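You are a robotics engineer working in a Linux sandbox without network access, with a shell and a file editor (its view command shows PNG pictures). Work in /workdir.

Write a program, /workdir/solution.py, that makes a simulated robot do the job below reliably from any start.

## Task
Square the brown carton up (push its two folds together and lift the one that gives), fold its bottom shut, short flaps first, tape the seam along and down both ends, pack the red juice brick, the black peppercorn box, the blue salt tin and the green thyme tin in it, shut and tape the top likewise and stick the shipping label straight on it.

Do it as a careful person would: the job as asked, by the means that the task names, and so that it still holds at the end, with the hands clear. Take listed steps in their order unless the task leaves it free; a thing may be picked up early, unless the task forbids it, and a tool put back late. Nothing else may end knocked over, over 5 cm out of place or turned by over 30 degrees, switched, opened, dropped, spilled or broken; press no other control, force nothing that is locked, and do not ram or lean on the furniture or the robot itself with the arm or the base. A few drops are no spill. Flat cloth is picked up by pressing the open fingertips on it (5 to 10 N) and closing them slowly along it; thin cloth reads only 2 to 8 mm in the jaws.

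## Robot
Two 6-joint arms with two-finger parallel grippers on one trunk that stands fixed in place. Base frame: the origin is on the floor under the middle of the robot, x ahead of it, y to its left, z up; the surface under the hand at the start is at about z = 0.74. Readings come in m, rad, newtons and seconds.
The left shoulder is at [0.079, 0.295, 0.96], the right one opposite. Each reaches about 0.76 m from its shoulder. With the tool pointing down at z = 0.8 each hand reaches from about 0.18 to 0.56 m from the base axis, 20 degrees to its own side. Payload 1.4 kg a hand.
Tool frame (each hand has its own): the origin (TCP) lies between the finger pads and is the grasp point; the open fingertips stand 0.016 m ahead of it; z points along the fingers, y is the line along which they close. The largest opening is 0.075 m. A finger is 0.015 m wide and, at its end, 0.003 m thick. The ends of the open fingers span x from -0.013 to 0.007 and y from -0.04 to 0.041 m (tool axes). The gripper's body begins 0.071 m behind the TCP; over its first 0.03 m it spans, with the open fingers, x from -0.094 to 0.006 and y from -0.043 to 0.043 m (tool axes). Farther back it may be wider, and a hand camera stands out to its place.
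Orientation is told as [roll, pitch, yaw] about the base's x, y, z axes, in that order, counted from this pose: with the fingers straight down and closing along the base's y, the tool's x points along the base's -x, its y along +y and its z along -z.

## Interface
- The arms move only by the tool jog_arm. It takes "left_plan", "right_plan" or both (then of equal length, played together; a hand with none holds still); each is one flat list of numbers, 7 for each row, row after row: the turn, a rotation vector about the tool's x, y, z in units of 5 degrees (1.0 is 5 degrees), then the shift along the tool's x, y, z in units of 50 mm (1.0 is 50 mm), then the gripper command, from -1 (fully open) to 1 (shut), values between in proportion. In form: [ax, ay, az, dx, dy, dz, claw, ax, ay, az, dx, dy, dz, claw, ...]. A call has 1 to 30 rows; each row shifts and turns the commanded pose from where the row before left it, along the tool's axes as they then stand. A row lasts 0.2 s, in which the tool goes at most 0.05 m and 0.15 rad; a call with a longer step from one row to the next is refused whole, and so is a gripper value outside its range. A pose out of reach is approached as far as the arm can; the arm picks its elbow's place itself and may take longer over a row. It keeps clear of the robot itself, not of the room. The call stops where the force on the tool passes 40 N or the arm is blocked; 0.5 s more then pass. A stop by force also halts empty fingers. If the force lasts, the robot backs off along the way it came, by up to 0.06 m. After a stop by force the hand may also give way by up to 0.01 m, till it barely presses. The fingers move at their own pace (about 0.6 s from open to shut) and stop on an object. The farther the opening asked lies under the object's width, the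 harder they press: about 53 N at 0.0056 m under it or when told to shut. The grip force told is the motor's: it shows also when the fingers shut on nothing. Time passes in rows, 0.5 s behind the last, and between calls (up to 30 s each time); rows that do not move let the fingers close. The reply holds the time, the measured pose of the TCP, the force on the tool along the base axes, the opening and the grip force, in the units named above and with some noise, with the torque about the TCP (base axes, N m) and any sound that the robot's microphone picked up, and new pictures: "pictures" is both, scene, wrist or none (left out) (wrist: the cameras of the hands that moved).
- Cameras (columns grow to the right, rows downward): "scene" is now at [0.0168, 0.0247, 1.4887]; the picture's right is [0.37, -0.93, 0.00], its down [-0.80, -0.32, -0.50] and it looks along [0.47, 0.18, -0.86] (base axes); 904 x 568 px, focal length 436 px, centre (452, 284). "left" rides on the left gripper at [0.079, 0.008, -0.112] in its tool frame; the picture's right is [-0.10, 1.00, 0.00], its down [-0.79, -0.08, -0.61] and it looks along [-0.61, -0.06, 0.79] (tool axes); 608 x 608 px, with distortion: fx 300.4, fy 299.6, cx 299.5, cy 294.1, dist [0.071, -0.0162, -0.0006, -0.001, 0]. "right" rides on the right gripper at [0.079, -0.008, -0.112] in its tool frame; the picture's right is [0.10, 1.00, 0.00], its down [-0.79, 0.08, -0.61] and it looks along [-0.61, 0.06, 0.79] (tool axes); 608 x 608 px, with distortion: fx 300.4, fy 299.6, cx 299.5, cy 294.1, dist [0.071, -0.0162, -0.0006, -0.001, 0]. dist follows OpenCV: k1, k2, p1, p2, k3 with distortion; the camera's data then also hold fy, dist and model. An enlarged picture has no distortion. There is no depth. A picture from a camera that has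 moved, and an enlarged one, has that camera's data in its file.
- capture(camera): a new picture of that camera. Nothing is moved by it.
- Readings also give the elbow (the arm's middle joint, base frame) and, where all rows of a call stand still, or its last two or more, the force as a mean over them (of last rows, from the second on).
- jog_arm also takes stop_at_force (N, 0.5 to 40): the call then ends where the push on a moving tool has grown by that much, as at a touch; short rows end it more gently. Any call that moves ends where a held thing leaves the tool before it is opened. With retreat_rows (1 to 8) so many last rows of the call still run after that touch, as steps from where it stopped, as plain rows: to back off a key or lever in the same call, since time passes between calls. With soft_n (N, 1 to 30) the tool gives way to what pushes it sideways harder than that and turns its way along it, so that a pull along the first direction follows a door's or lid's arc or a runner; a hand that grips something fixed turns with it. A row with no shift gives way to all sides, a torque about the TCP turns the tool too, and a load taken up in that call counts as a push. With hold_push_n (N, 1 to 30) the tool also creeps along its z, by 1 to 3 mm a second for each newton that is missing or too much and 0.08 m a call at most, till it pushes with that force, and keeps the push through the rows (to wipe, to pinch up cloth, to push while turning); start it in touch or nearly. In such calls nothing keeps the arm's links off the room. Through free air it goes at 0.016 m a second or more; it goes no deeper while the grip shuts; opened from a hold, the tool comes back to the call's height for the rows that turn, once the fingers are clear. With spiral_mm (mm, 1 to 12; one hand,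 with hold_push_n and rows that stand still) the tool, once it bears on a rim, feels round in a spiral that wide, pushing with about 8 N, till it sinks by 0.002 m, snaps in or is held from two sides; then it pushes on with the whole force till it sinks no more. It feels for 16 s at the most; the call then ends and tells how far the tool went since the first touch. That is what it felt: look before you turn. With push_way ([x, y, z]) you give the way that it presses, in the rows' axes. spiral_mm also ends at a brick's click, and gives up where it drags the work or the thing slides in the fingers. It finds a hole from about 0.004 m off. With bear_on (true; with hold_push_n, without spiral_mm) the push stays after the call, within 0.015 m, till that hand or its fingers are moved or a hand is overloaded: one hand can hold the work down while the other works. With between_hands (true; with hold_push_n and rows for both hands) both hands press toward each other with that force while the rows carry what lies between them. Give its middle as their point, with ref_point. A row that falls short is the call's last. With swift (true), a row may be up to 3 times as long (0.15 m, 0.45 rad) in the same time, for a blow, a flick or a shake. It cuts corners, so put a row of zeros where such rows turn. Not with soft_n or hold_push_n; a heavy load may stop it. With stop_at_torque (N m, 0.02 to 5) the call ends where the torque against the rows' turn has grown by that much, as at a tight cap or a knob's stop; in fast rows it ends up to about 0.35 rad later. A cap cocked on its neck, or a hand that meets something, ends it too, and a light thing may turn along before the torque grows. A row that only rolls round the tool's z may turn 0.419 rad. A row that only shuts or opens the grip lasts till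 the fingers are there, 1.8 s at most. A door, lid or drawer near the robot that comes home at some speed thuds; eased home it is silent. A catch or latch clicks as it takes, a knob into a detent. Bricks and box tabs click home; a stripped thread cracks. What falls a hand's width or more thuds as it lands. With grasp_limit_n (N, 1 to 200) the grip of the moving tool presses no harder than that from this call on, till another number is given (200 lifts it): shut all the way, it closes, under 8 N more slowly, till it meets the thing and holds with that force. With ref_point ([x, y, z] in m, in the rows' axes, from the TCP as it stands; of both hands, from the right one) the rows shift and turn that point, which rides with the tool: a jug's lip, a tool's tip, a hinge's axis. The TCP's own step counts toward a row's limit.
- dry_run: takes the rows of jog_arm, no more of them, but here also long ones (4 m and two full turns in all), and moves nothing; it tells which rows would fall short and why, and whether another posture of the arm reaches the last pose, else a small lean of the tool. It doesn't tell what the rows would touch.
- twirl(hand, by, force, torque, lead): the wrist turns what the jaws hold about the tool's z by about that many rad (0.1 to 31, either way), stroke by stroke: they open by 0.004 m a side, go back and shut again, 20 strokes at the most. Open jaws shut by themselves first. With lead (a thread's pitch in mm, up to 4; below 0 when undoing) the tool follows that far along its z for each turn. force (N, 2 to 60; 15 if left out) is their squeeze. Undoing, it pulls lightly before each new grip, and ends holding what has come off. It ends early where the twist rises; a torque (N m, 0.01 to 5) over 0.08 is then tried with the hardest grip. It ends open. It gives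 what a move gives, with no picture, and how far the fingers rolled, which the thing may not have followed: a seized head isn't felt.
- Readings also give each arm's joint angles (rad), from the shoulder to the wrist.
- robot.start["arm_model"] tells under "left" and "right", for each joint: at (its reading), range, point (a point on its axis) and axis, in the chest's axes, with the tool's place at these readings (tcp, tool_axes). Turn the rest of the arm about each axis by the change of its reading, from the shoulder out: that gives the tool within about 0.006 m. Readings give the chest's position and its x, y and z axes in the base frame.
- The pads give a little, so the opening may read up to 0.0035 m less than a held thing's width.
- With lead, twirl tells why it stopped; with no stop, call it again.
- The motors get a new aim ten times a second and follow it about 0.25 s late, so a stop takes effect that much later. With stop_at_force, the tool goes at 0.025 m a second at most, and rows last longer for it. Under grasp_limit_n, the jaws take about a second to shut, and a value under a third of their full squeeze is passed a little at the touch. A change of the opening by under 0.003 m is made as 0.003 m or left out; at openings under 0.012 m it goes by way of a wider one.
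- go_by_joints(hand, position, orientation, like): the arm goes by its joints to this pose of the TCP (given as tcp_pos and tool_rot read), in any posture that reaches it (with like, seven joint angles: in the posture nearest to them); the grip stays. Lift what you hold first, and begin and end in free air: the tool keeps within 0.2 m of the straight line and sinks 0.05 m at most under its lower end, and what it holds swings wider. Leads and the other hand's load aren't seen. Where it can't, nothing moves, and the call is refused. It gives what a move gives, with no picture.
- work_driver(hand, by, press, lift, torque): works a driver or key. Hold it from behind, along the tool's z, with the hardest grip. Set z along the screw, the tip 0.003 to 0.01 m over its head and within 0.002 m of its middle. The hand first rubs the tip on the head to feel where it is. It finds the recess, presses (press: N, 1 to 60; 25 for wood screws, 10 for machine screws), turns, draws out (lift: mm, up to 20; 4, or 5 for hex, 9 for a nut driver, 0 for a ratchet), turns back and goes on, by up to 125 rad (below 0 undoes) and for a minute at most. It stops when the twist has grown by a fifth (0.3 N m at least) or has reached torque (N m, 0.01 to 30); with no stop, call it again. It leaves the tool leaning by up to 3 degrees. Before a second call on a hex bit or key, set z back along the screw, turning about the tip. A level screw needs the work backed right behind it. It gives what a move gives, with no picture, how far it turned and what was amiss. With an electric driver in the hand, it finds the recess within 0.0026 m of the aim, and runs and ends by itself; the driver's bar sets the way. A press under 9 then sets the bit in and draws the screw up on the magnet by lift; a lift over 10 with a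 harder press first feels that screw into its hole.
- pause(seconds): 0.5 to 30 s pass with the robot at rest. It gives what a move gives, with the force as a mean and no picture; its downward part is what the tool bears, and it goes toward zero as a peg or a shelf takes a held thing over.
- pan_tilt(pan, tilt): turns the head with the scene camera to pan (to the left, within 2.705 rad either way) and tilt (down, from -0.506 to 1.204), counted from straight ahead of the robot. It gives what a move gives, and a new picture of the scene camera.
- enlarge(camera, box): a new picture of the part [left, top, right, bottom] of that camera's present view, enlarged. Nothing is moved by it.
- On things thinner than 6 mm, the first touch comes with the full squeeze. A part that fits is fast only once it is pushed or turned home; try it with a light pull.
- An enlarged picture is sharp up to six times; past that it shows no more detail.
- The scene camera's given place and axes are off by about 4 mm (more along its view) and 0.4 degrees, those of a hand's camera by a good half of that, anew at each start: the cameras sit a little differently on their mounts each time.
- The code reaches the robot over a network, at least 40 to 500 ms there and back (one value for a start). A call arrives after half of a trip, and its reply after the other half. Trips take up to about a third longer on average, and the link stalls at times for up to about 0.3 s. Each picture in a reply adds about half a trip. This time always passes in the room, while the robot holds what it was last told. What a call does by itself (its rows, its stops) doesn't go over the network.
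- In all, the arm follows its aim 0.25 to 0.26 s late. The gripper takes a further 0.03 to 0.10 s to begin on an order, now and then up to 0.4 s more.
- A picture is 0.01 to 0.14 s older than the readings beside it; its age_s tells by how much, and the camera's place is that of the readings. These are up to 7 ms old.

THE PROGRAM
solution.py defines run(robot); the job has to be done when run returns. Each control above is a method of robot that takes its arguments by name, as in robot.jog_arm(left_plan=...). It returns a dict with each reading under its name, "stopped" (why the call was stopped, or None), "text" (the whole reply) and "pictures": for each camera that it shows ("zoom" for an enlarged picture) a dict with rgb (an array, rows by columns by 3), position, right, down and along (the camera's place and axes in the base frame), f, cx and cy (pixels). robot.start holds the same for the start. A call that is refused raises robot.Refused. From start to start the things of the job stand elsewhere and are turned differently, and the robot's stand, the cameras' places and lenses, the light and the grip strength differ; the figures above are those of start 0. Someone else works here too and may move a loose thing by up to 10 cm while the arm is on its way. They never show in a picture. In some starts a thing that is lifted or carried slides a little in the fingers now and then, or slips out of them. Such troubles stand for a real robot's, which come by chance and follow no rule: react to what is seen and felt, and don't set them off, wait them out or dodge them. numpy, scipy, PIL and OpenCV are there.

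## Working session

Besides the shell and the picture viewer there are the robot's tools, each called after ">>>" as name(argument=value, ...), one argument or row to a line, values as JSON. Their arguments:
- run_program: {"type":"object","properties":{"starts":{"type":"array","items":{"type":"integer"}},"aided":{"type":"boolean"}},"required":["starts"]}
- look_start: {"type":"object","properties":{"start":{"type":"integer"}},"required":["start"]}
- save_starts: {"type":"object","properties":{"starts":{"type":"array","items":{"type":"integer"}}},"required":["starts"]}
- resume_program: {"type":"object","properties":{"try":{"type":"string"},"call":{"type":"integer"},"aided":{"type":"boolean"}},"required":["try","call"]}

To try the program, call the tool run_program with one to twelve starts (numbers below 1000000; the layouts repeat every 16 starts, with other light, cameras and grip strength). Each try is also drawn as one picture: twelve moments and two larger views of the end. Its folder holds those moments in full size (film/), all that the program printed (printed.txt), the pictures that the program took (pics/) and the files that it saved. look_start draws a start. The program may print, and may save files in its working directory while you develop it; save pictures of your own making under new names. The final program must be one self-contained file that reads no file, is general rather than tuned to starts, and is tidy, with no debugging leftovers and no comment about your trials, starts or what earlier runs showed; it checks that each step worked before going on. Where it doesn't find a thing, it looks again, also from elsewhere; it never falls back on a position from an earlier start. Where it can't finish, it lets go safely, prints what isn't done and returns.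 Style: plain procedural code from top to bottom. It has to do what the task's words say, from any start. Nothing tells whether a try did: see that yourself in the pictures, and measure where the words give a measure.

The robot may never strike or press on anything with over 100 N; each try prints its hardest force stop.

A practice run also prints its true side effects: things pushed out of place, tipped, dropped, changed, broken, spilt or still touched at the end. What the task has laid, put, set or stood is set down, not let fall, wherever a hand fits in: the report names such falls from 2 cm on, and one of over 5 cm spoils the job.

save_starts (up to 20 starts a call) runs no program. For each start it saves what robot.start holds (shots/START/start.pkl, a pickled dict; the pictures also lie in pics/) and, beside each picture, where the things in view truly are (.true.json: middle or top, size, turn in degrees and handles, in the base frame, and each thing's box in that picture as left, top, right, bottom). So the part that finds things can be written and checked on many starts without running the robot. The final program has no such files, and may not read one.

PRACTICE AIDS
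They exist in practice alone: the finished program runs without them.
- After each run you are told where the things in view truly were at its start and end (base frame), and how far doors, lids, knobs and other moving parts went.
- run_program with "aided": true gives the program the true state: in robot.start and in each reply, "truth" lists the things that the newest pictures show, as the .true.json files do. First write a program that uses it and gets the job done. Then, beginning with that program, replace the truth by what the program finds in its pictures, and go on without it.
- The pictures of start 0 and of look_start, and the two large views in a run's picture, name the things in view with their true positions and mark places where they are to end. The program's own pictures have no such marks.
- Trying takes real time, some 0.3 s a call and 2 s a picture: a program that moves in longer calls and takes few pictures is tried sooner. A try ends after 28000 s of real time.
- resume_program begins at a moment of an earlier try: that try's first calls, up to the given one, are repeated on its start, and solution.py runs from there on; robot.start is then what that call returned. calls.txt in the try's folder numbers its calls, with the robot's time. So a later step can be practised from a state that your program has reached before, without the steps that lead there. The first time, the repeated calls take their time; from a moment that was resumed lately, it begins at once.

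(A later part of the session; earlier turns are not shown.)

```bash
cd /workdir && cat src/d_square.py
```

```text
# ---- measuring the carton; its frame K is in its middle, with x toward the left wall and z toward the top
def carton_state(): return S['K'], S['skew'], S['flaps']
def set_carton(K, skew, flaps):
    S.update(K=K, skew=skew, flaps=np.array(flaps, float)); S['things']['carton'] = panels(*carton_state())
def stages(states):
    """The carton's boards, each with a frame for every one of these states."""
    return [(np.array([b[0] for b in same]), same[0][1]) for same in zip(*[panels(*state) for state in states])]
def resting(K, skew, flaps):
    """The carton's frame, moved up or down till its lowest corner is on the table."""
    return shifted(K, (TABLE - min(at(T, CORNERS * half)[:, 2].min() for T, half in panels(K, skew, flaps))) * Z)
def sheet():
    """The frame of the lying carton's front wall."""
    K = S['K']
    return place(*at(K, V(np.cos(S['skew']), -np.sin(S['skew']), 0) * WIDTH / 2)[:2], heading(K[:3, 2]))
def fit_carton(pic, K, skew, flaps, give_skew, give_flaps, reaches=(48, 32, 16, 8, 5)):
    """The carton's state near this one that best fits the picture, and the share of its outline that does."""
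    def state(x):
        a, T = skew + x[3], slid(K, x)
        if abs(K[2, 1]) > 0.7: T[2, 3] = TABLE + BOARD + np.sin(a) * WIDTH / 2
        return T, a, flaps + x[4:].reshape(2, 4)
    give_skew = 0.5 if S['taped'].any() else give_skew
    spread = np.r_[0.02, 0.02, 10 * D, give_skew * D, np.where(S['taped'][:, None], 0.01, give_flaps * np.ones((2, 4))).ravel() * D]
    fits = [fit_outline([pic], 'brown', lambda x: solids(panels(*state(x))), V(0, 0, 0, s * give_skew * D, *[0] * 8), spread, reaches, part=0.6) for s in (0, -1, 1)[:1 + 2 * (give_skew > 2)]]
    x, share = max(fits, key=lambda f: f[1]); x[4:] *= (spread[4:] > 3.5 * D) | (np.abs(x[4:]) > 6 * D)
    return state(x), share
RIM = np.array([(x, 1, 0, 1, 0, 0) for x in np.linspace(-0.9, 0.9, 20)] + [(x, y, 0, 0, 1, 0) for x in (-1, 1) for y in np.linspace(-0.5, 0.9, 7)])
def rim_shows(pic, boards, k):
    """How well the free rim of one board lies on steps in brightness, where the other boards don't hide it."""
    T, half = boards[k]; P = at(T, RIM[:, :3] * half); uv = pixel(pic, P); normal = unit(pixel(pic, P + 0.001 * RIM[:, 3:] @ T[:3, :3].T) - uv)[:, ::-1] * (1, -1)
    rays = P[:, None] + unit(pic['T'][:3, 3] - P)[:, None] * np.arange(0.005, 0.2, 0.004)[:, None]
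    free = np.min([box_gap(b, rays).min(1) for b in boards[:k] + boards[k + 1:]], 0) > 0.0005
    (_, one, clear), (_, two, _) = [edges(pic, tone(pic, 'bright'), uv, way * normal, 8) for way in (1, -1)]
    return np.mean(free * clear * (np.minimum(np.maximum(one, two) / 0.3, 1) - 0.4))
def short_flaps(pic, K, skew, flaps):
    """The flaps with the upper short ones put right, as these hardly show in the outline: the near one by its rim, and folded ones by the long flaps on them."""
    end = upper_end(K); near = ends(K)[0]; long = flaps[end, [0, 2]].max() / D
    angle = max(V(-56, -50, -44, -4, 0, 4, 40, 46, 52) * D, key=lambda a: rim_shows(pic, panels(K, skew, turned(flaps, end, {near: a})), 4 + 4 * end + near))
    if long < 20 and abs(angle - flaps[end, near]) > 25 * D: flaps = turned(flaps, end, {near: angle})
    return turned(flaps, end, {i: np.interp(long, (4, 8, 30, 45, 90), (48, 62, 82, 87, 90)) * D for i in (1, 3) if flaps[end, i] > 25 * D})
def carton_picture(K, half):
    """A close-up of the carton, with what else looks brown hidden: the floor, the walls, the tape roll and the red brick."""
    pic = close_up(K[:3, 3], half); behind = solids([(S['at']['table'] @ offset(0, -0.2, 0), TOP[1] + 0.2 * Y), S['things']['leaflet'][0]])
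    pic['hidden'] |= 1 - paint(pic, behind) | paint(pic, [body for name in ('gun', 'red juice brick') for body in solids(S['things'].get(name, [])[:1])])
    return pic
def carton_shows(guesses, skew, flaps):
    """Fit the carton's place, its skew and its flaps to a close-up, these within about so many degrees of one of the guesses; gives whether it fits."""
    pic = carton_picture(S['K'], 0.22)
    fits = [fit_carton(pic, *guess, skew, flaps) for guess in guesses]; state, share = fits[np.argmax([f[1] - 0.01 * k for k, f in enumerate(fits)])]
    P('  shares', np.round([f[1] for f in fits], 2))  # dev
    wide = carton_picture(S['K'], 0.4) if share < 0.7 else None
    for K, *shape in guesses if share < 0.7 else []:
        bodies = solids(panels(np.eye(4), *shape))
        K = max((refine([wide], 'brown', bodies, slid(K, x), 0.035) for x in itertools.product(V(0, -0.07, 0.07), V(0, -0.07, 0.07), V(0, -25, 25) * D)), key=lambda f: f[1])[0]
        pic = carton_picture(K, 0.22); state, share = max((state, share), fit_carton(pic, K, *shape, skew, flaps), key=lambda f: f[1])
    for i in (0, 2, 1, 3) * 2:
        K, a, f = state; end = int(K[2, 2] > 0.7 or S['taped'][0])
        if share > 0.78 or S['taped'][end]: break
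        fits = [fit_carton(pic, K, a, turned(f, end, {i: angle * D}), 1, 4, (10, 5)) for angle in range(-60, 91 if i % 2 else 46, 15)]
        state, share = max([(state, share), *[fit for fit in fits if fit[1] > share + 0.02]], key=lambda fit: fit[1] + 0.3 * rim_shows(pic, panels(*fit[0]), 4 + 4 * end + i))
    if share > 0.55: set_carton(*state[:2], short_flaps(pic, *state) if abs(state[0][2, 2]) > 0.7 else state[2])
    report('measured %.2f' % share, pic)  # dev
    return share > 0.55
def measure(skew=1, flaps=1):
    """Look at the carton, also with the head turned if need be, and then at the loose things."""
    park(); guesses = [carton_state()] + S.pop('before', [])
    for turn in (0, 0.35, -0.35):
        if turn: turn_head(heading(S['K'][:3, 3]) + turn, 1.1)
        if carton_shows(guesses, skew + 10 * abs(turn), flaps + 20 * abs(turn)): break
    else: raise Failed('the carton cannot be made out')
    if turn: turn_head(S['pan'])
    watch()
    return True
def let_go():
    """Take the force off the empty hands, open them a little, and draw them back the way that has most room."""
    hands = [hand for hand in HANDS if S['held'][hand] is None]
    for hand in S['adrift']: attempt(settle, hand, joints(hand))
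    for hand in hands: attempt(play, {hand: [joints(hand)]}, 0.1, {hand: max(S['width'][hand], min(opening(hand) + 0.012, 0.075))}, grasp_limit_n=200)
    for hand in hands:
        T = pose(hand)
        if gap(hand, joints(hand), skip=['arm']) > 0.04: continue
        options = ways(lambda back, up: [shifted(T, d * unit(up * Z - back * T[:3, 2])) for d in (0.03, 0.06)], (1, 0.3), (0, 0.5, 1))
        way, rating = pick(hand, np.eye(4), options, 0.005)
        if rating > -100: attempt(go, hand, *way)
    for hand in HANDS:
        if S['taken'][hand]: attempt(put_back, hand)
def attempt(step, *arguments, **named):
    """Do a step; gives what kept it from its end, if anything did."""
    try: step(*arguments, **named)
    except Failed as error:
        P('TROUBLE', error)  # dev
        return str(error)
def persist(step, done, tries=3, strict=False):
    """Do a step till the check after it holds."""
    for _ in range(tries):
        P('STEP', step.__name__, S['n'], round(S['last']['t']))  # dev
        before = carton_state(); trouble = attempt(step); S['before'] = [before]; S.pop('least', None)
        if trouble: let_go()
        good = done(); S.pop('before', None)
        if good and not (trouble and strict):
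            S['apart'] = 0.005
            return
    raise Failed(trouble or 'the check after it failed')
def best(*rated):
    """The ways among these that all can be gone."""
    if min(r[1] for r in rated) < S.pop('least', -0.7): raise Failed('the hands cannot reach that')
    return rated
# ---- squaring the carton up
def sheet_room(C):
    """The room round the flat carton in this frame, which has to stay on the table."""
    return min(clearance([(C @ SHEET[0], SHEET[1])]), inside(at(C, SHEET[0][:3, 3])) - 0.05)
def sheet_path(C, goal):
    """Frames on the flat carton's way to a goal: straight, or with its turn made at a spot that has room for it."""
    a, b = C @ SHEET[0], goal @ SHEET[0]; need = min(sheet_room(C), 0.012) - 0.002
    def path(spot):
        stops = [a, b] if spot is None else [a, frame(a[:3, :3], spot), frame(b[:3, :3], spot), b]
        count = lambda u, v: int(max(norm(u[:3, 3] - v[:3, 3]) / 0.02, norm(logm(u[:3, :3].T @ v[:3, :3])) / 0.1)) + 2
        return [C] + [between(u, v, t) @ inv(SHEET[0]) for u, v in zip(stops, stops[1:]) for t in np.linspace(0, 1, count(u, v))[1:]]
    spots = spread_over(a, V(0.24, 0.24), 0.03); prices = norm(spots - a[:3, 3]) + norm(spots - b[:3, 3])
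    spot, rating = search(lambda p: (1 + (sheet_room(T) - need) / 0.01 for T in path(p)[::-1]), [None, *spots], np.r_[0, prices])
    return path(spot), rating
def dragging_ways(path):
    """For each hand, the best way for its open fingertips to ride on the flat carton through these frames."""
    frames = np.array([path[0], *path, path[-1]]); heights = [0.05] + [0.011] * len(path) + [0.05]; other = None
    spots = [V(x, y, 0) for x in (-0.09, 0, 0.09) for y in (0.065, -0.03, -0.12, -0.21)]; left = lambda p: at(path[len(path) // 2], p)[1]
    for hand in ('right', 'left'):
        spots = sorted(spots, key=left, reverse=hand == 'left'); turn = -heading(frames[len(path) // 2][:3, 0]) / D
        options = ways(lambda p, lean, toward: [tool(lean, turn + toward, 180, *p[:2], z) for z in heights], spots[:6], (0, 14), (40,) if hand == 'right' else (-40,))
        W, rating = pick(hand, frames, options, 0.015, width=0.05, touch=['table'], skip=['carton'] + ['arm'] * (other is None), other=other)
        other = ik(hand, W[::2])[0]
        yield W, rating
def drag(path):
    """Drag the flat carton along this path under both hands' fingertips, as far as they can follow it."""
    count, rating = search(lambda n: (r for _, r in dragging_ways(path[:n])), range(len(path), 1, -1), np.linspace(0, 1, len(path) - 1))
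    riders = {hand: W for hand, (W, rating) in zip(('right', 'left'), best(*dragging_ways(path[:count])))}
    for hand, W in riders.items(): travel(hand, W[0], 0.05)
    for hand, W in riders.items(): servo(hand, shifted(W[1], 0.012 * Z))
    play({hand: bear(hand, W[1], -6 * Z) for hand, W in riders.items()}, 0.05)
    play({hand: bear(hand, W[2:-1], -6 * Z + 2.5 * unit(np.diff(W[1:-1, :3, 3], axis=0) + 1e-6)) for hand, W in riders.items()}, 0.05)
    loc(path[count - 1], 'dragged')  # dev
    play({hand: bear(hand, W[-2:]) for hand, W in riders.items()}, 0.08)
    set_carton(lying(path[count - 1], S['skew']), S['skew'], S['flaps'])
def pinch(half, side, slant, along, flip):
    """A pose in a flap's frame with the jaws near its corner, slanted from along the hinge toward the hinge."""
    z = V(-side * np.cos(slant * D), -np.sin(slant * D), 0)
    return frame(axes(z, np.cross(z, Z) * flip), V(side * (half - 0.018 - along), FLAP / 2 - 0.018, 0) + 0.012 * z)
def feel_flap(hand):
    if not 0.001 < opening(hand) < 0.006: raise Failed('the flap is not in the hand')
def grab_flap(hand): jaws(hand, 0); feel_flap(hand)
def turned(flaps, end, angles):
    flaps = flaps.copy()
    for i, a in angles.items(): flaps[end, i] = a
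    return flaps
def raised(C, skew, angle=88):
    """The lying carton's state with these degrees of skew, and the back bottom flap raised by so many."""
    return lying(C, skew * D), skew * D, turned(S['flaps'], 0, {2: -angle * D})
def back_flap(*state): return panels(*raised(*state))[6][0]
def flap_edge(angle): return V(0.003 - HEIGHT / 2 - FLAP * np.cos(angle * D), -0.2, 0.006 + FLAP * np.sin(angle * D))
def from_below(R, p): return frame(R, p + np.sign(R[2, 1]) * R[:, 1] * 0.02)
def opening_ways(C):
    """The right hand's way under the back flap and over with it, and the left hand's onto the back wall, onto the front flap, and to the left fold."""
    flaps = [back_flap(np.eye(4), *state) for state in ((2, 42), (2, 65), (2,), (30,), (60,), (85,), (105,), (120,), (135,), (88, 45))]
    def way(flip, toward, slant, lean):
        R = aim_axes(lean * D, toward * D, (toward + 90 * flip) * D); grip = pinch(0, -1, slant, 0.032, flip) @ offset(0, 0, -0.002)
        return [from_below(R, p) for p in (V(-0.145, -0.2, 0.04), V(-0.145, -0.2, 0), flap_edge(42))] + [F @ grip for F in flaps] + [flaps[-1] @ grip @ offset(0, 0, -0.045)]
    W, rating = pick('right', C, ways(way, (1, -1), (0, 12, -12, 24), (90, 78, 102, 66, 114, 126), (48, 54)), 0.015, width=0.04, touch=['table'], skip=['arm', 'carton']); Q = ik('right', W)[0]
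    yield W, rating
    presses = ways(lambda y, lean, toward, camera: [tool(lean, toward, camera, -0.015, y, z) for z in (0.05, 0.011)], (-0.1, -0.085, -0.07), (12, 20, 26), (-60, -30, -90), (180, 135, -135, 90, -90))
    yield pick('left', C, presses, 0.02, width=0.04, touch=['table'], skip=['carton'], other=[*Q[:4], ik('right', shifted(W[2], C[:3, :3] @ V(0.02, 0.005, 0.02)))[0]])
    pins = ways(lambda x, y, lean, toward, camera: [tool(lean, toward, camera, x, y, 0.004) @ offset(0, 0, -back) for back in (0.09, 0, 0, 0, 0, 0, 0, 0.09)], (-0.098, -0.108), (-0.07, -0.064), (48, 54, 42), (0, -12, -24, 12), (90, -90))
    yield pick('left', C, pins, 0.008, width=0, touch=['table', 'carton'], other=Q[5:10], carton=stages([raised(C, skew) for skew in (2, 2, 15, 30, 45, 75, 102, 58)]))
    stops = ways(lambda lean, toward, camera, x: [tool(lean, toward, camera, x, 0.114 + y, z) for y, z in ((0.03, 0.07), (0, 0), (0.05, 0.08))], (45, 50, 40), (-90, -75, -60, -45), (-90, -120, 180), (-0.03, 0, -0.06))
    yield pick('left', C, stops, 0.008, width=0, touch=['table', 'carton'], other=Q[7:10], carton=stages([raised(C, skew) for skew in (58, 102, 102)]))
def opening_rating(C):
    yield min(sheet_room(C), inside(at(C, [(-0.14, -0.2, 0), (-0.11, -0.07, 0), (-0.06, 0.115, 0)]))) / 0.015
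    yield from (clearance(panels(*raised(C, skew))) / 0.015 for skew in (135, 90))
    yield from (r for _, r in opening_ways(C))
def opening_spots():
    """The frames that the flat carton may be opened in, and their prices."""
    C = sheet(); spots = [C] + [place(*p) for p in itertools.product(np.arange(0.42, 0.57, 0.02), np.arange(-0.13, 0.13, 0.025), np.arange(-32, 33, 8) * D)]
    return spots, np.array([0] + [0.3 + 0.5 * norm((T - C)[:3, 3]) + 0.1 * norm(T[:3, 0] - C[:3, 0]) + 2 * abs(T[0, 3] - 0.485) for T in spots[1:]])
def flap_is_up(): return S['flaps'][0, 2] < -30 * D
def place_sheet():
    """Bring the lying carton to where both hands can work on it."""
    goal, rating = make_room(opening_rating, *opening_spots())
    P('  opening spot', np.round(goal[:2, 3], 3), round(heading(goal[:3, 0]) / D), round(rating, 2))  # dev
    for moves in range(4):
        if min(opening_rating(sheet())) > min(rating, 0.8) - 0.3 - 0.2 * moves: return
        if S['skew'] > 12 * D or flap_is_up(): move_carton(lying(goal, S['skew']), 0)
        else: drag(sheet_path(sheet(), goal)[0])
        measure()
def raise_flap(C, above, low, grip, up, down):
    """Hold the flat carton down, lift the back flap by its edge, and pinch it; gives the frame in which the carton then lies."""
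    travel('left', up, 0.04); servo('left', shifted(down, 0.012 * Z)); push('left', down, -14 * Z); anchor = tip('left')
    def slip(): return (tip('left') - anchor) * V(1, 1, 0)
    def spot(*p): return from_below(low[:3, :3], at(C, *p) + slip())
    travel('right', above, 0.04); servo('right', shifted(low, 0.012 * Z)); push('right', low, -3 * Z, 0.04); floor = tip('right')[2] - low[2, 3]
    go('right', shifted(low, 0.012 * Z))
    for x in (-0.14, -0.13, -0.12):
        servo('right', spot(x, -0.2, floor + 0.003), speed=0.03, limit=5)
        loc(C, 'slide %.4f' % floor)  # dev
    flat = S['flaps'][0, 2] > -6 * D; push('right', pose('right'), 3.5 * flat * C[:3, 0] - 1.5 * Z)
    error = (C[:3, :3].T @ (tip('right') - spot(flap_edge(0))[:3, 3]) + V(0.003, 0, 0.003)) * V(flat, 0, 1)
    loc(C, 'edge'); P('  error', np.round(error, 4))  # dev
    for angle in (8, 18, 30, 42, 30):
        servo('right', spot(flap_edge(angle) + error + min(angle, 18) * 0.0002 * X), limit=10)
        loc(C, 'flap')  # dev
    moved = slip() + C[:3, 0] * error[0]; servo('right', shifted(grip, moved), limit=6); grab_flap('right')
    C = shifted(C, moved); set_carton(*raised(C, 2, 42)); lift_off('left', shifted(down, slip()))
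    return C
def lead(C, grip, skew, force, way):
    """Take the pinched back wall to this skew with this force, and with more of it along this way while it lags."""
    T = back_flap(C, skew) @ grip; A = C[:3, :3]
    for more in (0, 2, 4, 6, 8):
        push('right', T, A @ (force + more * way), 0.08); feel_flap('right')
        loc(C, 'lead %d %d' % (skew, more))  # dev
        if dot(T[:3, 3] - tip('right'), A @ along_arc(skew)) < 0.01: return
    raise Failed('the walls do not give')
def along_arc(skew): return V(0, np.sin(skew * D), np.cos(skew * D))
def lift_wall(C, grip, skew, near, pin):
    """Pin the front flap on the table, and lift the back wall, so that the walls part; gives the frame in which the carton then lies."""
    travel('left', near, 0); go('left', shifted(pin, 0.012 * Z)); servo('left', shifted(pin, 0.008 * Z), limit=5); push('left', pin, -16 * Z); anchor = tip('left')
    loc(C, 'pinned')  # dev
    for angle in [a for a in (15, 30, 45, 60, 75, 90, 102) if a > skew]:
        play({'left': bear('left', pin, -16 * Z - 4 * np.sin(angle * D) * C[:3, 1]), 'right': bear('right', back_flap(C, angle - 8) @ grip, 4 * C[:3, :3] @ along_arc(angle))}, 0.08)
        lead(shifted(C, (tip('left') - anchor) * V(1, 1, 0)), grip, angle, 5 * along_arc(angle), along_arc(angle))
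    moved = (tip('left') - anchor) * V(1, 1, 0); C = shifted(C, moved); pin = shifted(pin, moved)
    play({'left': bear('left', [pin] * 3, -14 * Z), 'right': bear('right', [back_flap(C, angle) @ grip for angle in (88, 73, 58)])}, 0.08); set_carton(*raised(C, 58))
    loc(C, 'back')  # dev
    push('left', pin, 0 * Z); go('left', shifted(pin, 0.01 * Z), shifted(near, moved))
    return C
def push_folds(C, grip, above, stop, away):
    """Push the upper fold toward the lower one, against the left hand, and press it on over so far that the walls spring back to square."""
    A = C[:3, :3]; travel('left', above, 0); servo('left', shifted(stop, 0.015 * Z)); push('left', stop, A @ V(0, -1, -5)); C = shifted(C, 0.006 * A[:, 1])
    for angle, force in ((72, 4), (88, 6), (102, 8)):
        way = unit(0.085 * Y - (back_flap(np.eye(4), angle) @ grip)[:3, 3] * V(0, 1, 1)); push('left', stop, A @ V(0, -0.5 * force, -5)); lead(C, grip, angle, force * way, way)
    play({'left': bear('left', stop, -A[:, 1]), 'right': bear('right', back_flap(C, 106) @ grip, A @ V(0, 2.2, -12))}, 0.08); go('left', shifted(stop, A @ V(0, 0.015, 0.015)), away)
    set_carton(*raised(C, 106)); park('left')
    for angle in (116, 126): lead(C, grip, angle, V(0, 1, -9), -Z)
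    attempt(lead, C, grip, 133, V(0, 1, -9), -Z); feel_flap('right'); call('pause', seconds=25)
    play({'right': bear('right', [back_flap(C, angle) @ grip for angle in (126, 109, 92)], np.outer((-5, -3, -2), Z))}, 0.08)
    push('right', [back_flap(C, 90, angle) @ grip for angle in (66, 45)], -2 * Z); jaws('right', 0.03); go('right', back_flap(C, 90, 45) @ grip @ offset(0, 0, -0.045))
    set_carton(*raised(C, 92, 45))
def open_carton():
    """Pinch the back flap and turn it upright; lift the back wall by it, and push the two folds together."""
    place_sheet(); C = start = sheet(); skew = S['skew'] / D; W, presses, pins, stops = [way for way, _ in best(*opening_ways(C))]; grip = inv(back_flap(C, 2, 42)) @ W[3]
    if flap_is_up():
        T = back_flap(C, skew, 42) @ grip; pinch_flap('right', T @ offset(0, 0, -0.045), T, 0.055)
    else: C = raise_flap(C, *W[:2], W[3], *presses); travel('left', shifted(pins[0], 0.1 * C[:3, 1] + 0.05 * Z), 0)
    loc(C, 'pinched')  # dev
    for angle in (58, 74, 88):
        T = back_flap(C, skew, angle) @ grip; push('right', T, -6 * Z, point=at(inv(T), at(C, 0, -0.2 + WIDTH * (1 - np.cos(skew * D)), 0)))
        loc(C, 'turn')  # dev
    feel_flap('right'); C = shifted(C, (tip('right') - T[:3, 3]) * V(1, 1, 0)); set_carton(*raised(C, skew))
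    if skew < 50: C = lift_wall(C, grip, skew, *(C @ inv(start) @ pins[:2]))
    push_folds(C, grip, *(C @ inv(start) @ stops))
def squared():
    """Whether the carton is about square, whichever state a try has left it in."""
    guesses = [raised(sheet(), *state) for state in ((90, 45), (55, 45), (25, 45), (2, 45), (2, 20), (2, 0))]; set_carton(*min(guesses, key=lambda guess: abs(guess[1] - S['skew']))); S['before'] = guesses
    return measure(10, some_flaps(0, [2], 10)) and 81 * D < S['skew'] < 103 * D
def some_flaps(end, which, degrees): return turned(np.ones((2, 4)), end, {i: degrees if i in which else 3 for i in range(4)})
def square_up():
    measure(); persist(open_carton, squared, 4); S['busy'] = []
```

```bash
cd /workdir && cat src/i_room.py src/j_run.py src/e_gun.py; cat mock.py
```

```text
# ---- making room on a crowded table
def drawing_way(name, top, step):
    """The best way for the right hand's open fingertips to ride on this point of a thing's top, by this step."""
    out = heading(top - BASE['right']) / D; points = top + 0.04 * Z, top, top + step / 2, top + step, top + step + 0.04 * Z
    options = ways(lambda lean, turn, camera: [tool(lean, out + turn, camera, p) for p in points], (0, 10, 20), (0, 40, -40), (180, 0))
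    return pick('right', np.eye(4), options, 0.01, width=0.055, skip=[name])
def draw_along(name, top, step):
    """Press on a thing's top, and draw it along the table by this step."""
    (above, *way, off), _ = best(drawing_way(name, top, step))[0]
    travel('right', above, 0.055); servo('right', shifted(way[0], 0.012 * Z)); push('right', way[0], -8 * Z); push('right', way, 2 * unit(step) - 8 * Z, 0.04)
    for force in (3.5, 5, 6.5, 8):
        loc(way[-1], 'drawn')  # dev
        if dot(way[-1][:3, 3] - tip('right'), unit(step)) > 0.005: push('right', way[-1], force * unit(step) - 8 * Z, 0.04)
    lift_off('right', way[-1], (off - way[-1])[:3, 3])
def free_gun():
    """If the gun lies too near the robot to be gripped, draw it a little away; that is where it will be put back."""
    def reach(G): return max(gun_reach(grip, G) for grip in GRIPS)
    def draw_gun(): draw_along('gun', at(S['at']['gun'] @ ROLL[0], 0, 0, ROLL[1][2]), (goal - S['at']['gun'])[:3, 3]); set_thing('gun', goal)
    def drawn():
        park(); locate('gun')
        return reach(S['at']['gun']) > 0
    if reach(S['at']['gun']) > -0.3: return
    S['home']['gun'] = goal = max((shifted(S['at']['gun'], 0.036 * level(a * D)) for a in range(0, 360, 30)), key=reach); persist(draw_gun, drawn)
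def lane(G):
    """The room that the label's feeder takes up on its way between this frame and the one beside its own place."""
    home = S['home']['label']; x, y, _ = at(inv(home), G[:3, 3])
    return box(home @ offset(0.026 + x, y / 2, -0.0375), 0.118, 0.12 + abs(y), 0.075)
def slide_feeder(goal):
    """Push the label's feeder along one of its axes into this frame, a step at a time."""
    def rest(): return (goal - S['at']['label'])[:3, 3]
    axis = max([*goal[:3, :2].T, *-goal[:3, :2].T], key=lambda axis: dot(axis, rest())); force = 10.5
    for _ in range(10):
        way = rest()
        if dot(way, axis) < 0.008: return
        choices = [(axis, force, way * min(1, far / norm(way)), hand) for far in (0.15, 0.1, 0.05) for hand in HANDS]
        if attempt(shove, 'label', *search(lambda how: [shoving_way('label', *how)[1]], choices, [0.45 - 3 * norm(how[2]) for how in choices])[0]): let_go()
        park(); locate('label'); force = min(force + 1.5 * (norm(way - rest()) < min(norm(way) / 2, 0.025)), 13.5)
    raise Failed("the label's feeder does not slide")
def clear_table():
    """Plan where the carton is to be opened, and move the items, the label's feeder and the gun that would be in the way."""
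    free_gun(); things = dict(S['things']); home = S['at']['label']
    for name in ('gun', *ITEMS): del S['things'][name]
    def rate(G):
        set_thing('label', G); yield 1 if G is home else clearance([lane(G)], 'label') / 0.008
        yield search(opening_rating, *opening_spots())[1]
    shifts = [V(x, y * side, 0) for x, y in ((0, 0.03), (0.028, 0.3), (0.028, 0.35), (0.028, 0.4)) for side in (1, -1)]
    aside = search(rate, [home] + [home @ offset(*shift) for shift in shifts], np.r_[0, 0.5 + norm(np.array(shifts))])[0]
    set_thing('label', aside); goal = search(opening_rating, *opening_spots())[0]
    P('  feeder', np.round(at(inv(home), aside[:3, 3]), 3), 'opening', np.round(goal[:2, 3], 3), round(heading(goal[:3, 0]) / D))  # dev
    S['busy'] = [lane(aside), *panels(*raised(goal, 135)), *[(T @ SHEET[0], SHEET[1]) for T in sheet_path(sheet(), goal)[0]]]; set_thing('label', home); S['things'] = things
    names = [name for name in ITEMS if handy(name, S['things'][name][0][0]) < 0.5 or aside is not home and aloof(S['at'][name]) < 0]
    while names: move_item(names.pop(np.argmax([any_grasp(name, S['things'][name][0][0])[1] for name in names])), PACKING)
    for G in (home @ offset(at(inv(home), aside[:3, 3])[0], 0, 0), aside) * (aside is not home): slide_feeder(G)
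    clear_gun()
def feeder_back():
    """If the label's feeder was slid aside, draw the carton out of its way and slide it back."""
    home, now = S['home']['label'], S['at']['label']; goal = home @ offset(0.02, 0, 0); K, *shape = carton_state()
    def away(): return norm((S['at']['label'] - home)[:3, 3]) > 0.044
    def clear(): return min(box_gap(lane(now), at(T, CORNERS * half)).min() for T, half in S['things']['carton'])
    def rate(step):
        set_carton(shifted(K, step), *shape); yield min(clear() - 0.02, clearance(S['things']['carton']), inside(at(S['K'], CORNERS * V(0.1, 0.07, 0)))) / 0.025
        yield drawing_way('carton', seam(K)[:3, 3], step)[1]
        yield best_label_grip()[1]
    def draw_carton(): draw_along('carton', seam(S['K'])[:3, 3], spot - S['K'][:3, 3]); set_carton(frame(S['K'][:3, :3], spot), *shape)
    if not away(): return
    steps = spread_over(np.eye(4), V(0.21, 0.21), 0.03); set_thing('label', goal); spot = K[:3, 3] + search(rate, steps, norm(steps))[0]; set_thing('label', now); set_carton(K, *shape)
    P('  spot', np.round(spot, 3))  # dev
    persist(draw_carton, lambda: measure() and norm(spot - S['K'][:3, 3]) < 0.02); locate('label'); slide_feeder(goal)
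    if away(): raise Failed("the label's feeder is not back in its place")
# ---- the job
def work_rating(K):
    """How well the upper end can be folded and taped with the carton in this frame."""
    end = upper_end(K); left, right = sides(K, (0, 2)); flaps = turned(S['flaps'], end, {left: -47 * D, ends(K)[0]: -52 * D * end})
    creased = turned(flaps, end, {1: 48 * D, 3: 48 * D}); locked = turned(flaps, end, {1: 86 * D, 3: 86 * D, left: 44 * D})
    if end: yield clearance(panels(K, S['skew'], turned(flaps, end, {left: -85 * D}))) / 0.05
    yield from (way[1] for way in taping_ways(K, locked))
    yield from (way[1] + 0.3 for way in [*[crease_way('right', K, flaps, i) for i in (1, 3)], *locking_ways(K, creased), *long_flap_ways(K, locked, right)])
def stand(end):
    """Stand the carton where the hands can work on it, with this end up."""
    spots = np.array(list(itertools.product(V(0.405, 0.42, 0.435) + 0.015 * end, np.arange(-0.085 + 0.04 * end, 0.06, 0.02), (160, 155, 165) + (-20, -25, -15) * end)))
    prices = 3 * norm(spots[:, :2] - V(0.42 + 0.015 * end, -0.045)) + np.abs(spots[:, 2] % 180 - 160) / 150
    def rate(K):
        yield carton_path(S['K'], K)[1]
        yield from work_rating(K)
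        yield max(way[1] for way in carry_ways(K, end)) + 0.1
    S['spot'] = make_room(rate, [standing(x, y, turn * D, end) for x, y, turn in spots], prices)[0]; bring(S['spot'])
def turn_over():
    def tipped():
        measure(1, 6); K = S['K']
        if K[2, 2] < -0.7 and not tape_shows(()): set_carton(resting(K @ frame(ry(np.pi), 0 * Z), S['skew'], S['flaps']), S['skew'], S['flaps']); measure(1, 6)
        return S['K'][2, 2] > -0.7
    persist(tip_over, tipped)
    mark('tipped')  # dev
    stand(1)
STEPS = [('finding the things', survey), ('making room', clear_table), ('squaring the carton up', square_up), ('standing it bottom up', lambda: stand(0)),
         ('folding the bottom', shut_end), ('taping the bottom', tape_seam), ('turning the carton over', turn_over), ('packing', pack), ('folding the top', shut_end), ('taping the top', tape_seam),
         ('putting the gun back', lambda: move_gun(S['home']['gun'])), ('putting the feeder back', feeder_back), ('sticking the label on', stick_label)]
def run(robot):
    begin(robot)
    first = restore()  # dev
    for k, (name, step) in enumerate(STEPS):
        if k < first or k > LAST: continue  # dev
        S['step'] = k; P('BEGIN', name, S['n'], round(S['last']['t']))  # dev
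        trouble = attempt(step)
        if trouble:
            let_go(); attempt(park); print('Stopped, as %s. Not done: %s.' % (trouble, ', '.join(name for name, _ in STEPS[k:])))
            P('FAILED', name, trouble)  # dev
            return
        S['step'] = k + 1; mark('s%d' % (k + 1))  # dev
    P('DONE')  # dev
# ---- taking things, and the tape gun; its frame has x from the handle toward the roller, and z up where it lies
ROLLER, WEIGHT = V(0.1415, -0.0505, 0), V(0.02, -0.005, 0)
GUN_BALLS = np.array([(*(V(0.0345, 0.0075) + 0.027 * level(a * D)[:2]), 0, 0.035) for a in range(0, 360, 60)] + [(*ROLLER[:2], z, 0.013) for z in (-0.018, 0, 0.018)]
                     + [(0.128, -0.028, z, 0.007) for z in (-0.02, 0, 0.02)] + [(0.1, -0.025, -0.022, 0.012)] + [(x, -0.017, 0, 0.018) for x in (-0.14, -0.11, -0.08, -0.05)])
def take(hand, name, grip, width, size, force):
    """Bring the open hand over a thing, make sure with its camera that the thing is there, and grip it where it is so thick."""
    travel(hand, shifted(S['at'][name] @ grip, 0.08 * Z), width)
    if not check(name, [look(hand)], 0.012, 0.35): raise Failed('the %s is not where it was' % name)
    T = S['at'][name] @ grip; servo(hand, shifted(T, 0.04 * Z)); go(hand, T, speed=0.06); servo(hand, T, limit=5)
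    if tip(hand)[2] - T[2, 3] > 0.006: raise Failed('the hand does not get down on the %s' % name)
    jaws(hand, 0, grasp_limit_n=force)
    if abs(opening(hand) - size) > 0.007: raise Failed('the %s is not in the hand' % name)
    S['taken'][hand] = name, S['at'].pop(name), T; del S['things'][name]
    return T
def release(hand, width):
    S['load'][hand] = S['held'][hand] = S['taken'][hand] = None; jaws(hand, width, grasp_limit_n=200)
def put_back(hand):
    """Set what the hand holds down where it was taken; if it has slipped out, it will have to be searched for."""
    name, G, T = S['taken'][hand]; width = opening(hand)
    if width > 0.008: travel(hand, shifted(T, 0.08 * Z), speed=0.15); go(hand, shifted(T, 0.015 * Z)); servo(hand, shifted(T, 0.004 * Z), limit=5); S['load'][hand] = None; go(hand, T, speed=0.05)
    release(hand, min(width + 0.024, 0.075)); set_thing(name, G)
    if width > 0.008: go(hand, shifted(T, 0.08 * Z))
# The hand's poses in the gun's frame; in the first, which is for taping, the camera is on the roller's side.
GRIPS = [tool(lean, 0, camera, x, -0.017, 0) @ offset(0, 0, 0.018) for lean, camera, x in ((15, 0, -0.05), (15, 180, -0.06), (0, 180, -0.068), (28, 180, -0.055), (-12, 180, -0.065))]
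def gun_reach(grip, *frames):
    options = ways(lambda: [shifted(grip, z * Z) for z in (0.08, 0)])
    return min(pick('right', G, options, 0.015, width=0.045, touch=['table'], skip=['gun', 'arm'])[1] for G in frames)
def take_gun(grip):
    S['grip'] = grip; T = take('right', 'gun', grip, 0.055, 0.021, 200)
    carry('right', inv(grip), GUN_BALLS); S['load']['right'] = 3.8 * Z, at(inv(grip), WEIGHT)
    go('right', shifted(T, 0.08 * Z))
    gun('lifted')  # dev
def move_gun(G):
    """Lay the gun into this frame."""
    def carry_gun():
        take_gun(search(lambda grip: [gun_reach(grip, S['at']['gun'], G)], GRIPS, np.arange(len(GRIPS)) * 0.02)[0])
        S['taken']['right'] = 'gun', G, G @ S['grip']; put_back('right')
    def there():
        park(); locate('gun')
        return norm((S['at']['gun'] - G)[:3, 3]) < 0.012 and norm((S['at']['gun'] - G)[:3, 0]) < 0.15
    if not np.allclose(G, S['at']['gun']): persist(carry_gun, there)
def gun_spot(ratings, otherwise):
    """The best frame for the gun that leaves the work these ratings; one from which it can't be taken for taping is rated otherwise."""
    now = S['at']['gun']
    def rate(G):
        set_thing('gun', G); yield 1 if G is now else clearance(S['things']['gun'], 'gun') / 0.015
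        yield max(gun_reach(GRIPS[0], G), otherwise)
        yield max(gun_reach(grip, now, G) for grip in GRIPS)
        yield max(gun_reach(grip, S['home']['gun'], G) for grip in GRIPS)
        yield from ratings()
    points = spread_over(S['at']['table'] @ offset(0, -0.15, 0.029), V(0.305, 0.28), 0.025)
    spots = [frame(rz(turn * D + heading(p - BASE['right'])), p) @ offset(*-WEIGHT) for p in points if norm(p - BASE['right']) < 0.62 for turn in range(-110, 111, 15)]
    G, rating = search(rate, [now] + spots, [0] + [0.25 - 0.5 * min(norm(at(T, GUN_BALLS[:, :3]) - V(0.43, -0.05, TABLE)).min(), 0.4) for T in spots]); set_thing('gun', now)
    P('  gun spot', np.round(G[:2, 3], 3), round(heading(G[:3, 0]) / D), round(rating, 2), 'ready', round(gun_reach(GRIPS[0], G), 1))  # dev
    return G
def clear_gun():
    """Lay the gun where it is out of the way while the carton is opened."""
    things = dict(S['things']); del S['things']['gun']; goal, rating, in_the_way = plan_room(opening_rating, *opening_spots())
    for name in in_the_way: del S['things'][name]
    P('  opening', np.round(goal[:2, 3], 3), round(heading(goal[:3, 0]) / D), round(rating, 2), in_the_way)  # dev
    def ratings():
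        yield from (r + 1 - rating for r in opening_rating(goal))
        yield sheet_path(sheet(), goal)[1]
    G = gun_spot(ratings, 0.6); S['things'] = things; move_gun(G)
def gun(tag):  # dev
    g=truth().get('red tape gun');G=pose('right')@inv(S['grip']);E=inv(G)
    P('   gun',tag,'off',(np.round(at(E,g['centre'])*1e3),round(g['yaw']-heading(G[:3,0])/D),g['tilt']) if g else None,'F',np.round(felt('right',at(inv(S['grip']),ROLLER)),1),'o',opening('right'))
# mock.py run mark [last]: run the job from a mark with a perfect robot and no pictures
import sys,pickle,glob,re,time,numpy as np
from scipy.spatial.transform import Rotation as Rot
src=''.join(open(f).read() for f in sorted(glob.glob('src/*.py')))
src=re.sub(r"(?m)^( +)if (?!min\(r\[1\]).*: raise Failed\(.*$",r'\1pass',src)
G={'__name__':'sol'};exec(compile(src,'sol','exec'),G);S=G['S'];open('/tmp/mock_src.py','w').write(src)
s,t=pickle.loads(pickle.load(open(glob.glob('runs/'+sys.argv[1]+'*')[0]+'/marks.pkl','rb'))[sys.argv[2]]);S.update(s);S['taped']=s['taped'] if np.ndim(s.get('taped')) else np.array([s['step']>5,s['step']>9]);G['TR'].update(t)
for k,v in dict(apart=0.005,missed=[],busy=[]).items(): S.setdefault(k,v)
import os
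LAY=os.environ.get('LAY') or {'111_start82':'2'}.get(sys.argv[1])
def put(n,x,y,t): G['set_thing'](n,G['frame'](G['rz'](t*np.pi/180),np.array([x,y,S['at'][n][2,3]])))
if LAY=='2': put('leaflet',0.478,-0.514,-46)
if LAY=='8':
    for n,p in zip(G['ITEMS'],((0.416,-0.086,83),(0.529,-0.017,0),(0.366,-0.004,0),(0.42,0.149,-50))): put(n,*p)
V=len(sys.argv)>4;T0=[time.time()]
def P(*a):
    l=' '.join(map(str,a))
    if l.startswith('  chose'):
        if not V: return
    elif not re.match(('BEGIN|'*V+'TROUBLE|FAILED|UNREACH|DONE|  (opening|gun spot|move|tip|spot|item|shove|feeder|slot)'),l): return
    print(l.replace('np.float64','')[:170]+(' [%.0fs]'%(time.time()-T0[0]) if l[0] in 'BD' else ''),flush=True)
class Mock:
    class Refused(Exception): pass
    def __getattr__(self,n):
        def f(**kw):
            for h in ('left','right'):
                if h+'_plan' in kw:
                    rows=np.reshape(kw[h+'_plan'],(-1,7));assert np.linalg.norm(rows[:,:3],axis=1).max()*5*np.pi/180<=0.15 and np.linalg.norm(rows[:,3:6],axis=1).max()<=1,rows
            return dict(S['last'],t=S['last']['t']+1)
        return f
S['last']={'left_joint angles':[],'right_joint angles':[],'t':0,'text':'','stopped':None,'left_tcp_pos':0,'left_opening':0.003,'right_opening':0.003};S['robot']=Mock()
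G['TRUE']={h:S['aim'][h] for h in S['aim']}
def bear(hand,T,force=0,point=0): return list(G['ik'](hand,np.reshape(T,(-1,4,4)))[0])
def measure(skew=1,flaps=1,hands=G['HANDS']):
    G['park'](*hands);S.pop('before',None);return True
def roll(H,into,step,goal,tilt,hold):
    p=G['roller'](H);w=G['unit'](step);p=p+w*(goal-p@w);G['press_roller'](H,p,tilt(p),0*w,hold);S['heard']+='rip'*9
nop=lambda *a,**k:True
G.update(refine=lambda pics,c,b,T,*a:(T,1),P=P,joints=lambda h:S['aim'][h],bear=bear,measure=measure,roll=roll,**dict.fromkeys('locate check watch look close_up loc show gun lab mark label_lies report versus turn_head'.split(),nop),begin=nop,restore=lambda:S['step'],LAST=int(sys.argv[3]) if len(sys.argv)>3 else 99)
best0=G['best']
def best(*rated):
    r=[round(float(x[1]),1) for x in rated]
    if min(r)<0.5: print('   low',sys._getframe(1).f_code.co_name,r)
    return best0(*rated)
G['best']=best
G['opening']=lambda h:0.02
G.update(track=lambda:G['seam'](S['K']),land=lambda H,p,tilt,press,hold,aside=0:G['press_roller'](H,p,tilt,0*press,hold),tape_shows=nop,squared=nop,in_view=lambda *a:False)
def is_packed(name):
    G['park']();S['at'].pop(name,None);S['things'].pop(name,None);S['things']['packed']=list(S['packed'].values());return name in S['packed']
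G['is_packed']=is_packed
def mark(name): pickle.dump(pickle.dumps(({k:v for k,v in S.items() if k not in('robot','last')},{})),open('/tmp/mark_%s_%s.pkl'%(LAY or sys.argv[1],name),'wb'))
G['mark']=mark
if os.environ.get('FROM'): S.update(pickle.loads(pickle.load(open('/tmp/mark_%s_%s.pkl'%(LAY or sys.argv[1],os.environ['FROM']),'rb')))[0])
G['run'](S['robot'])
```

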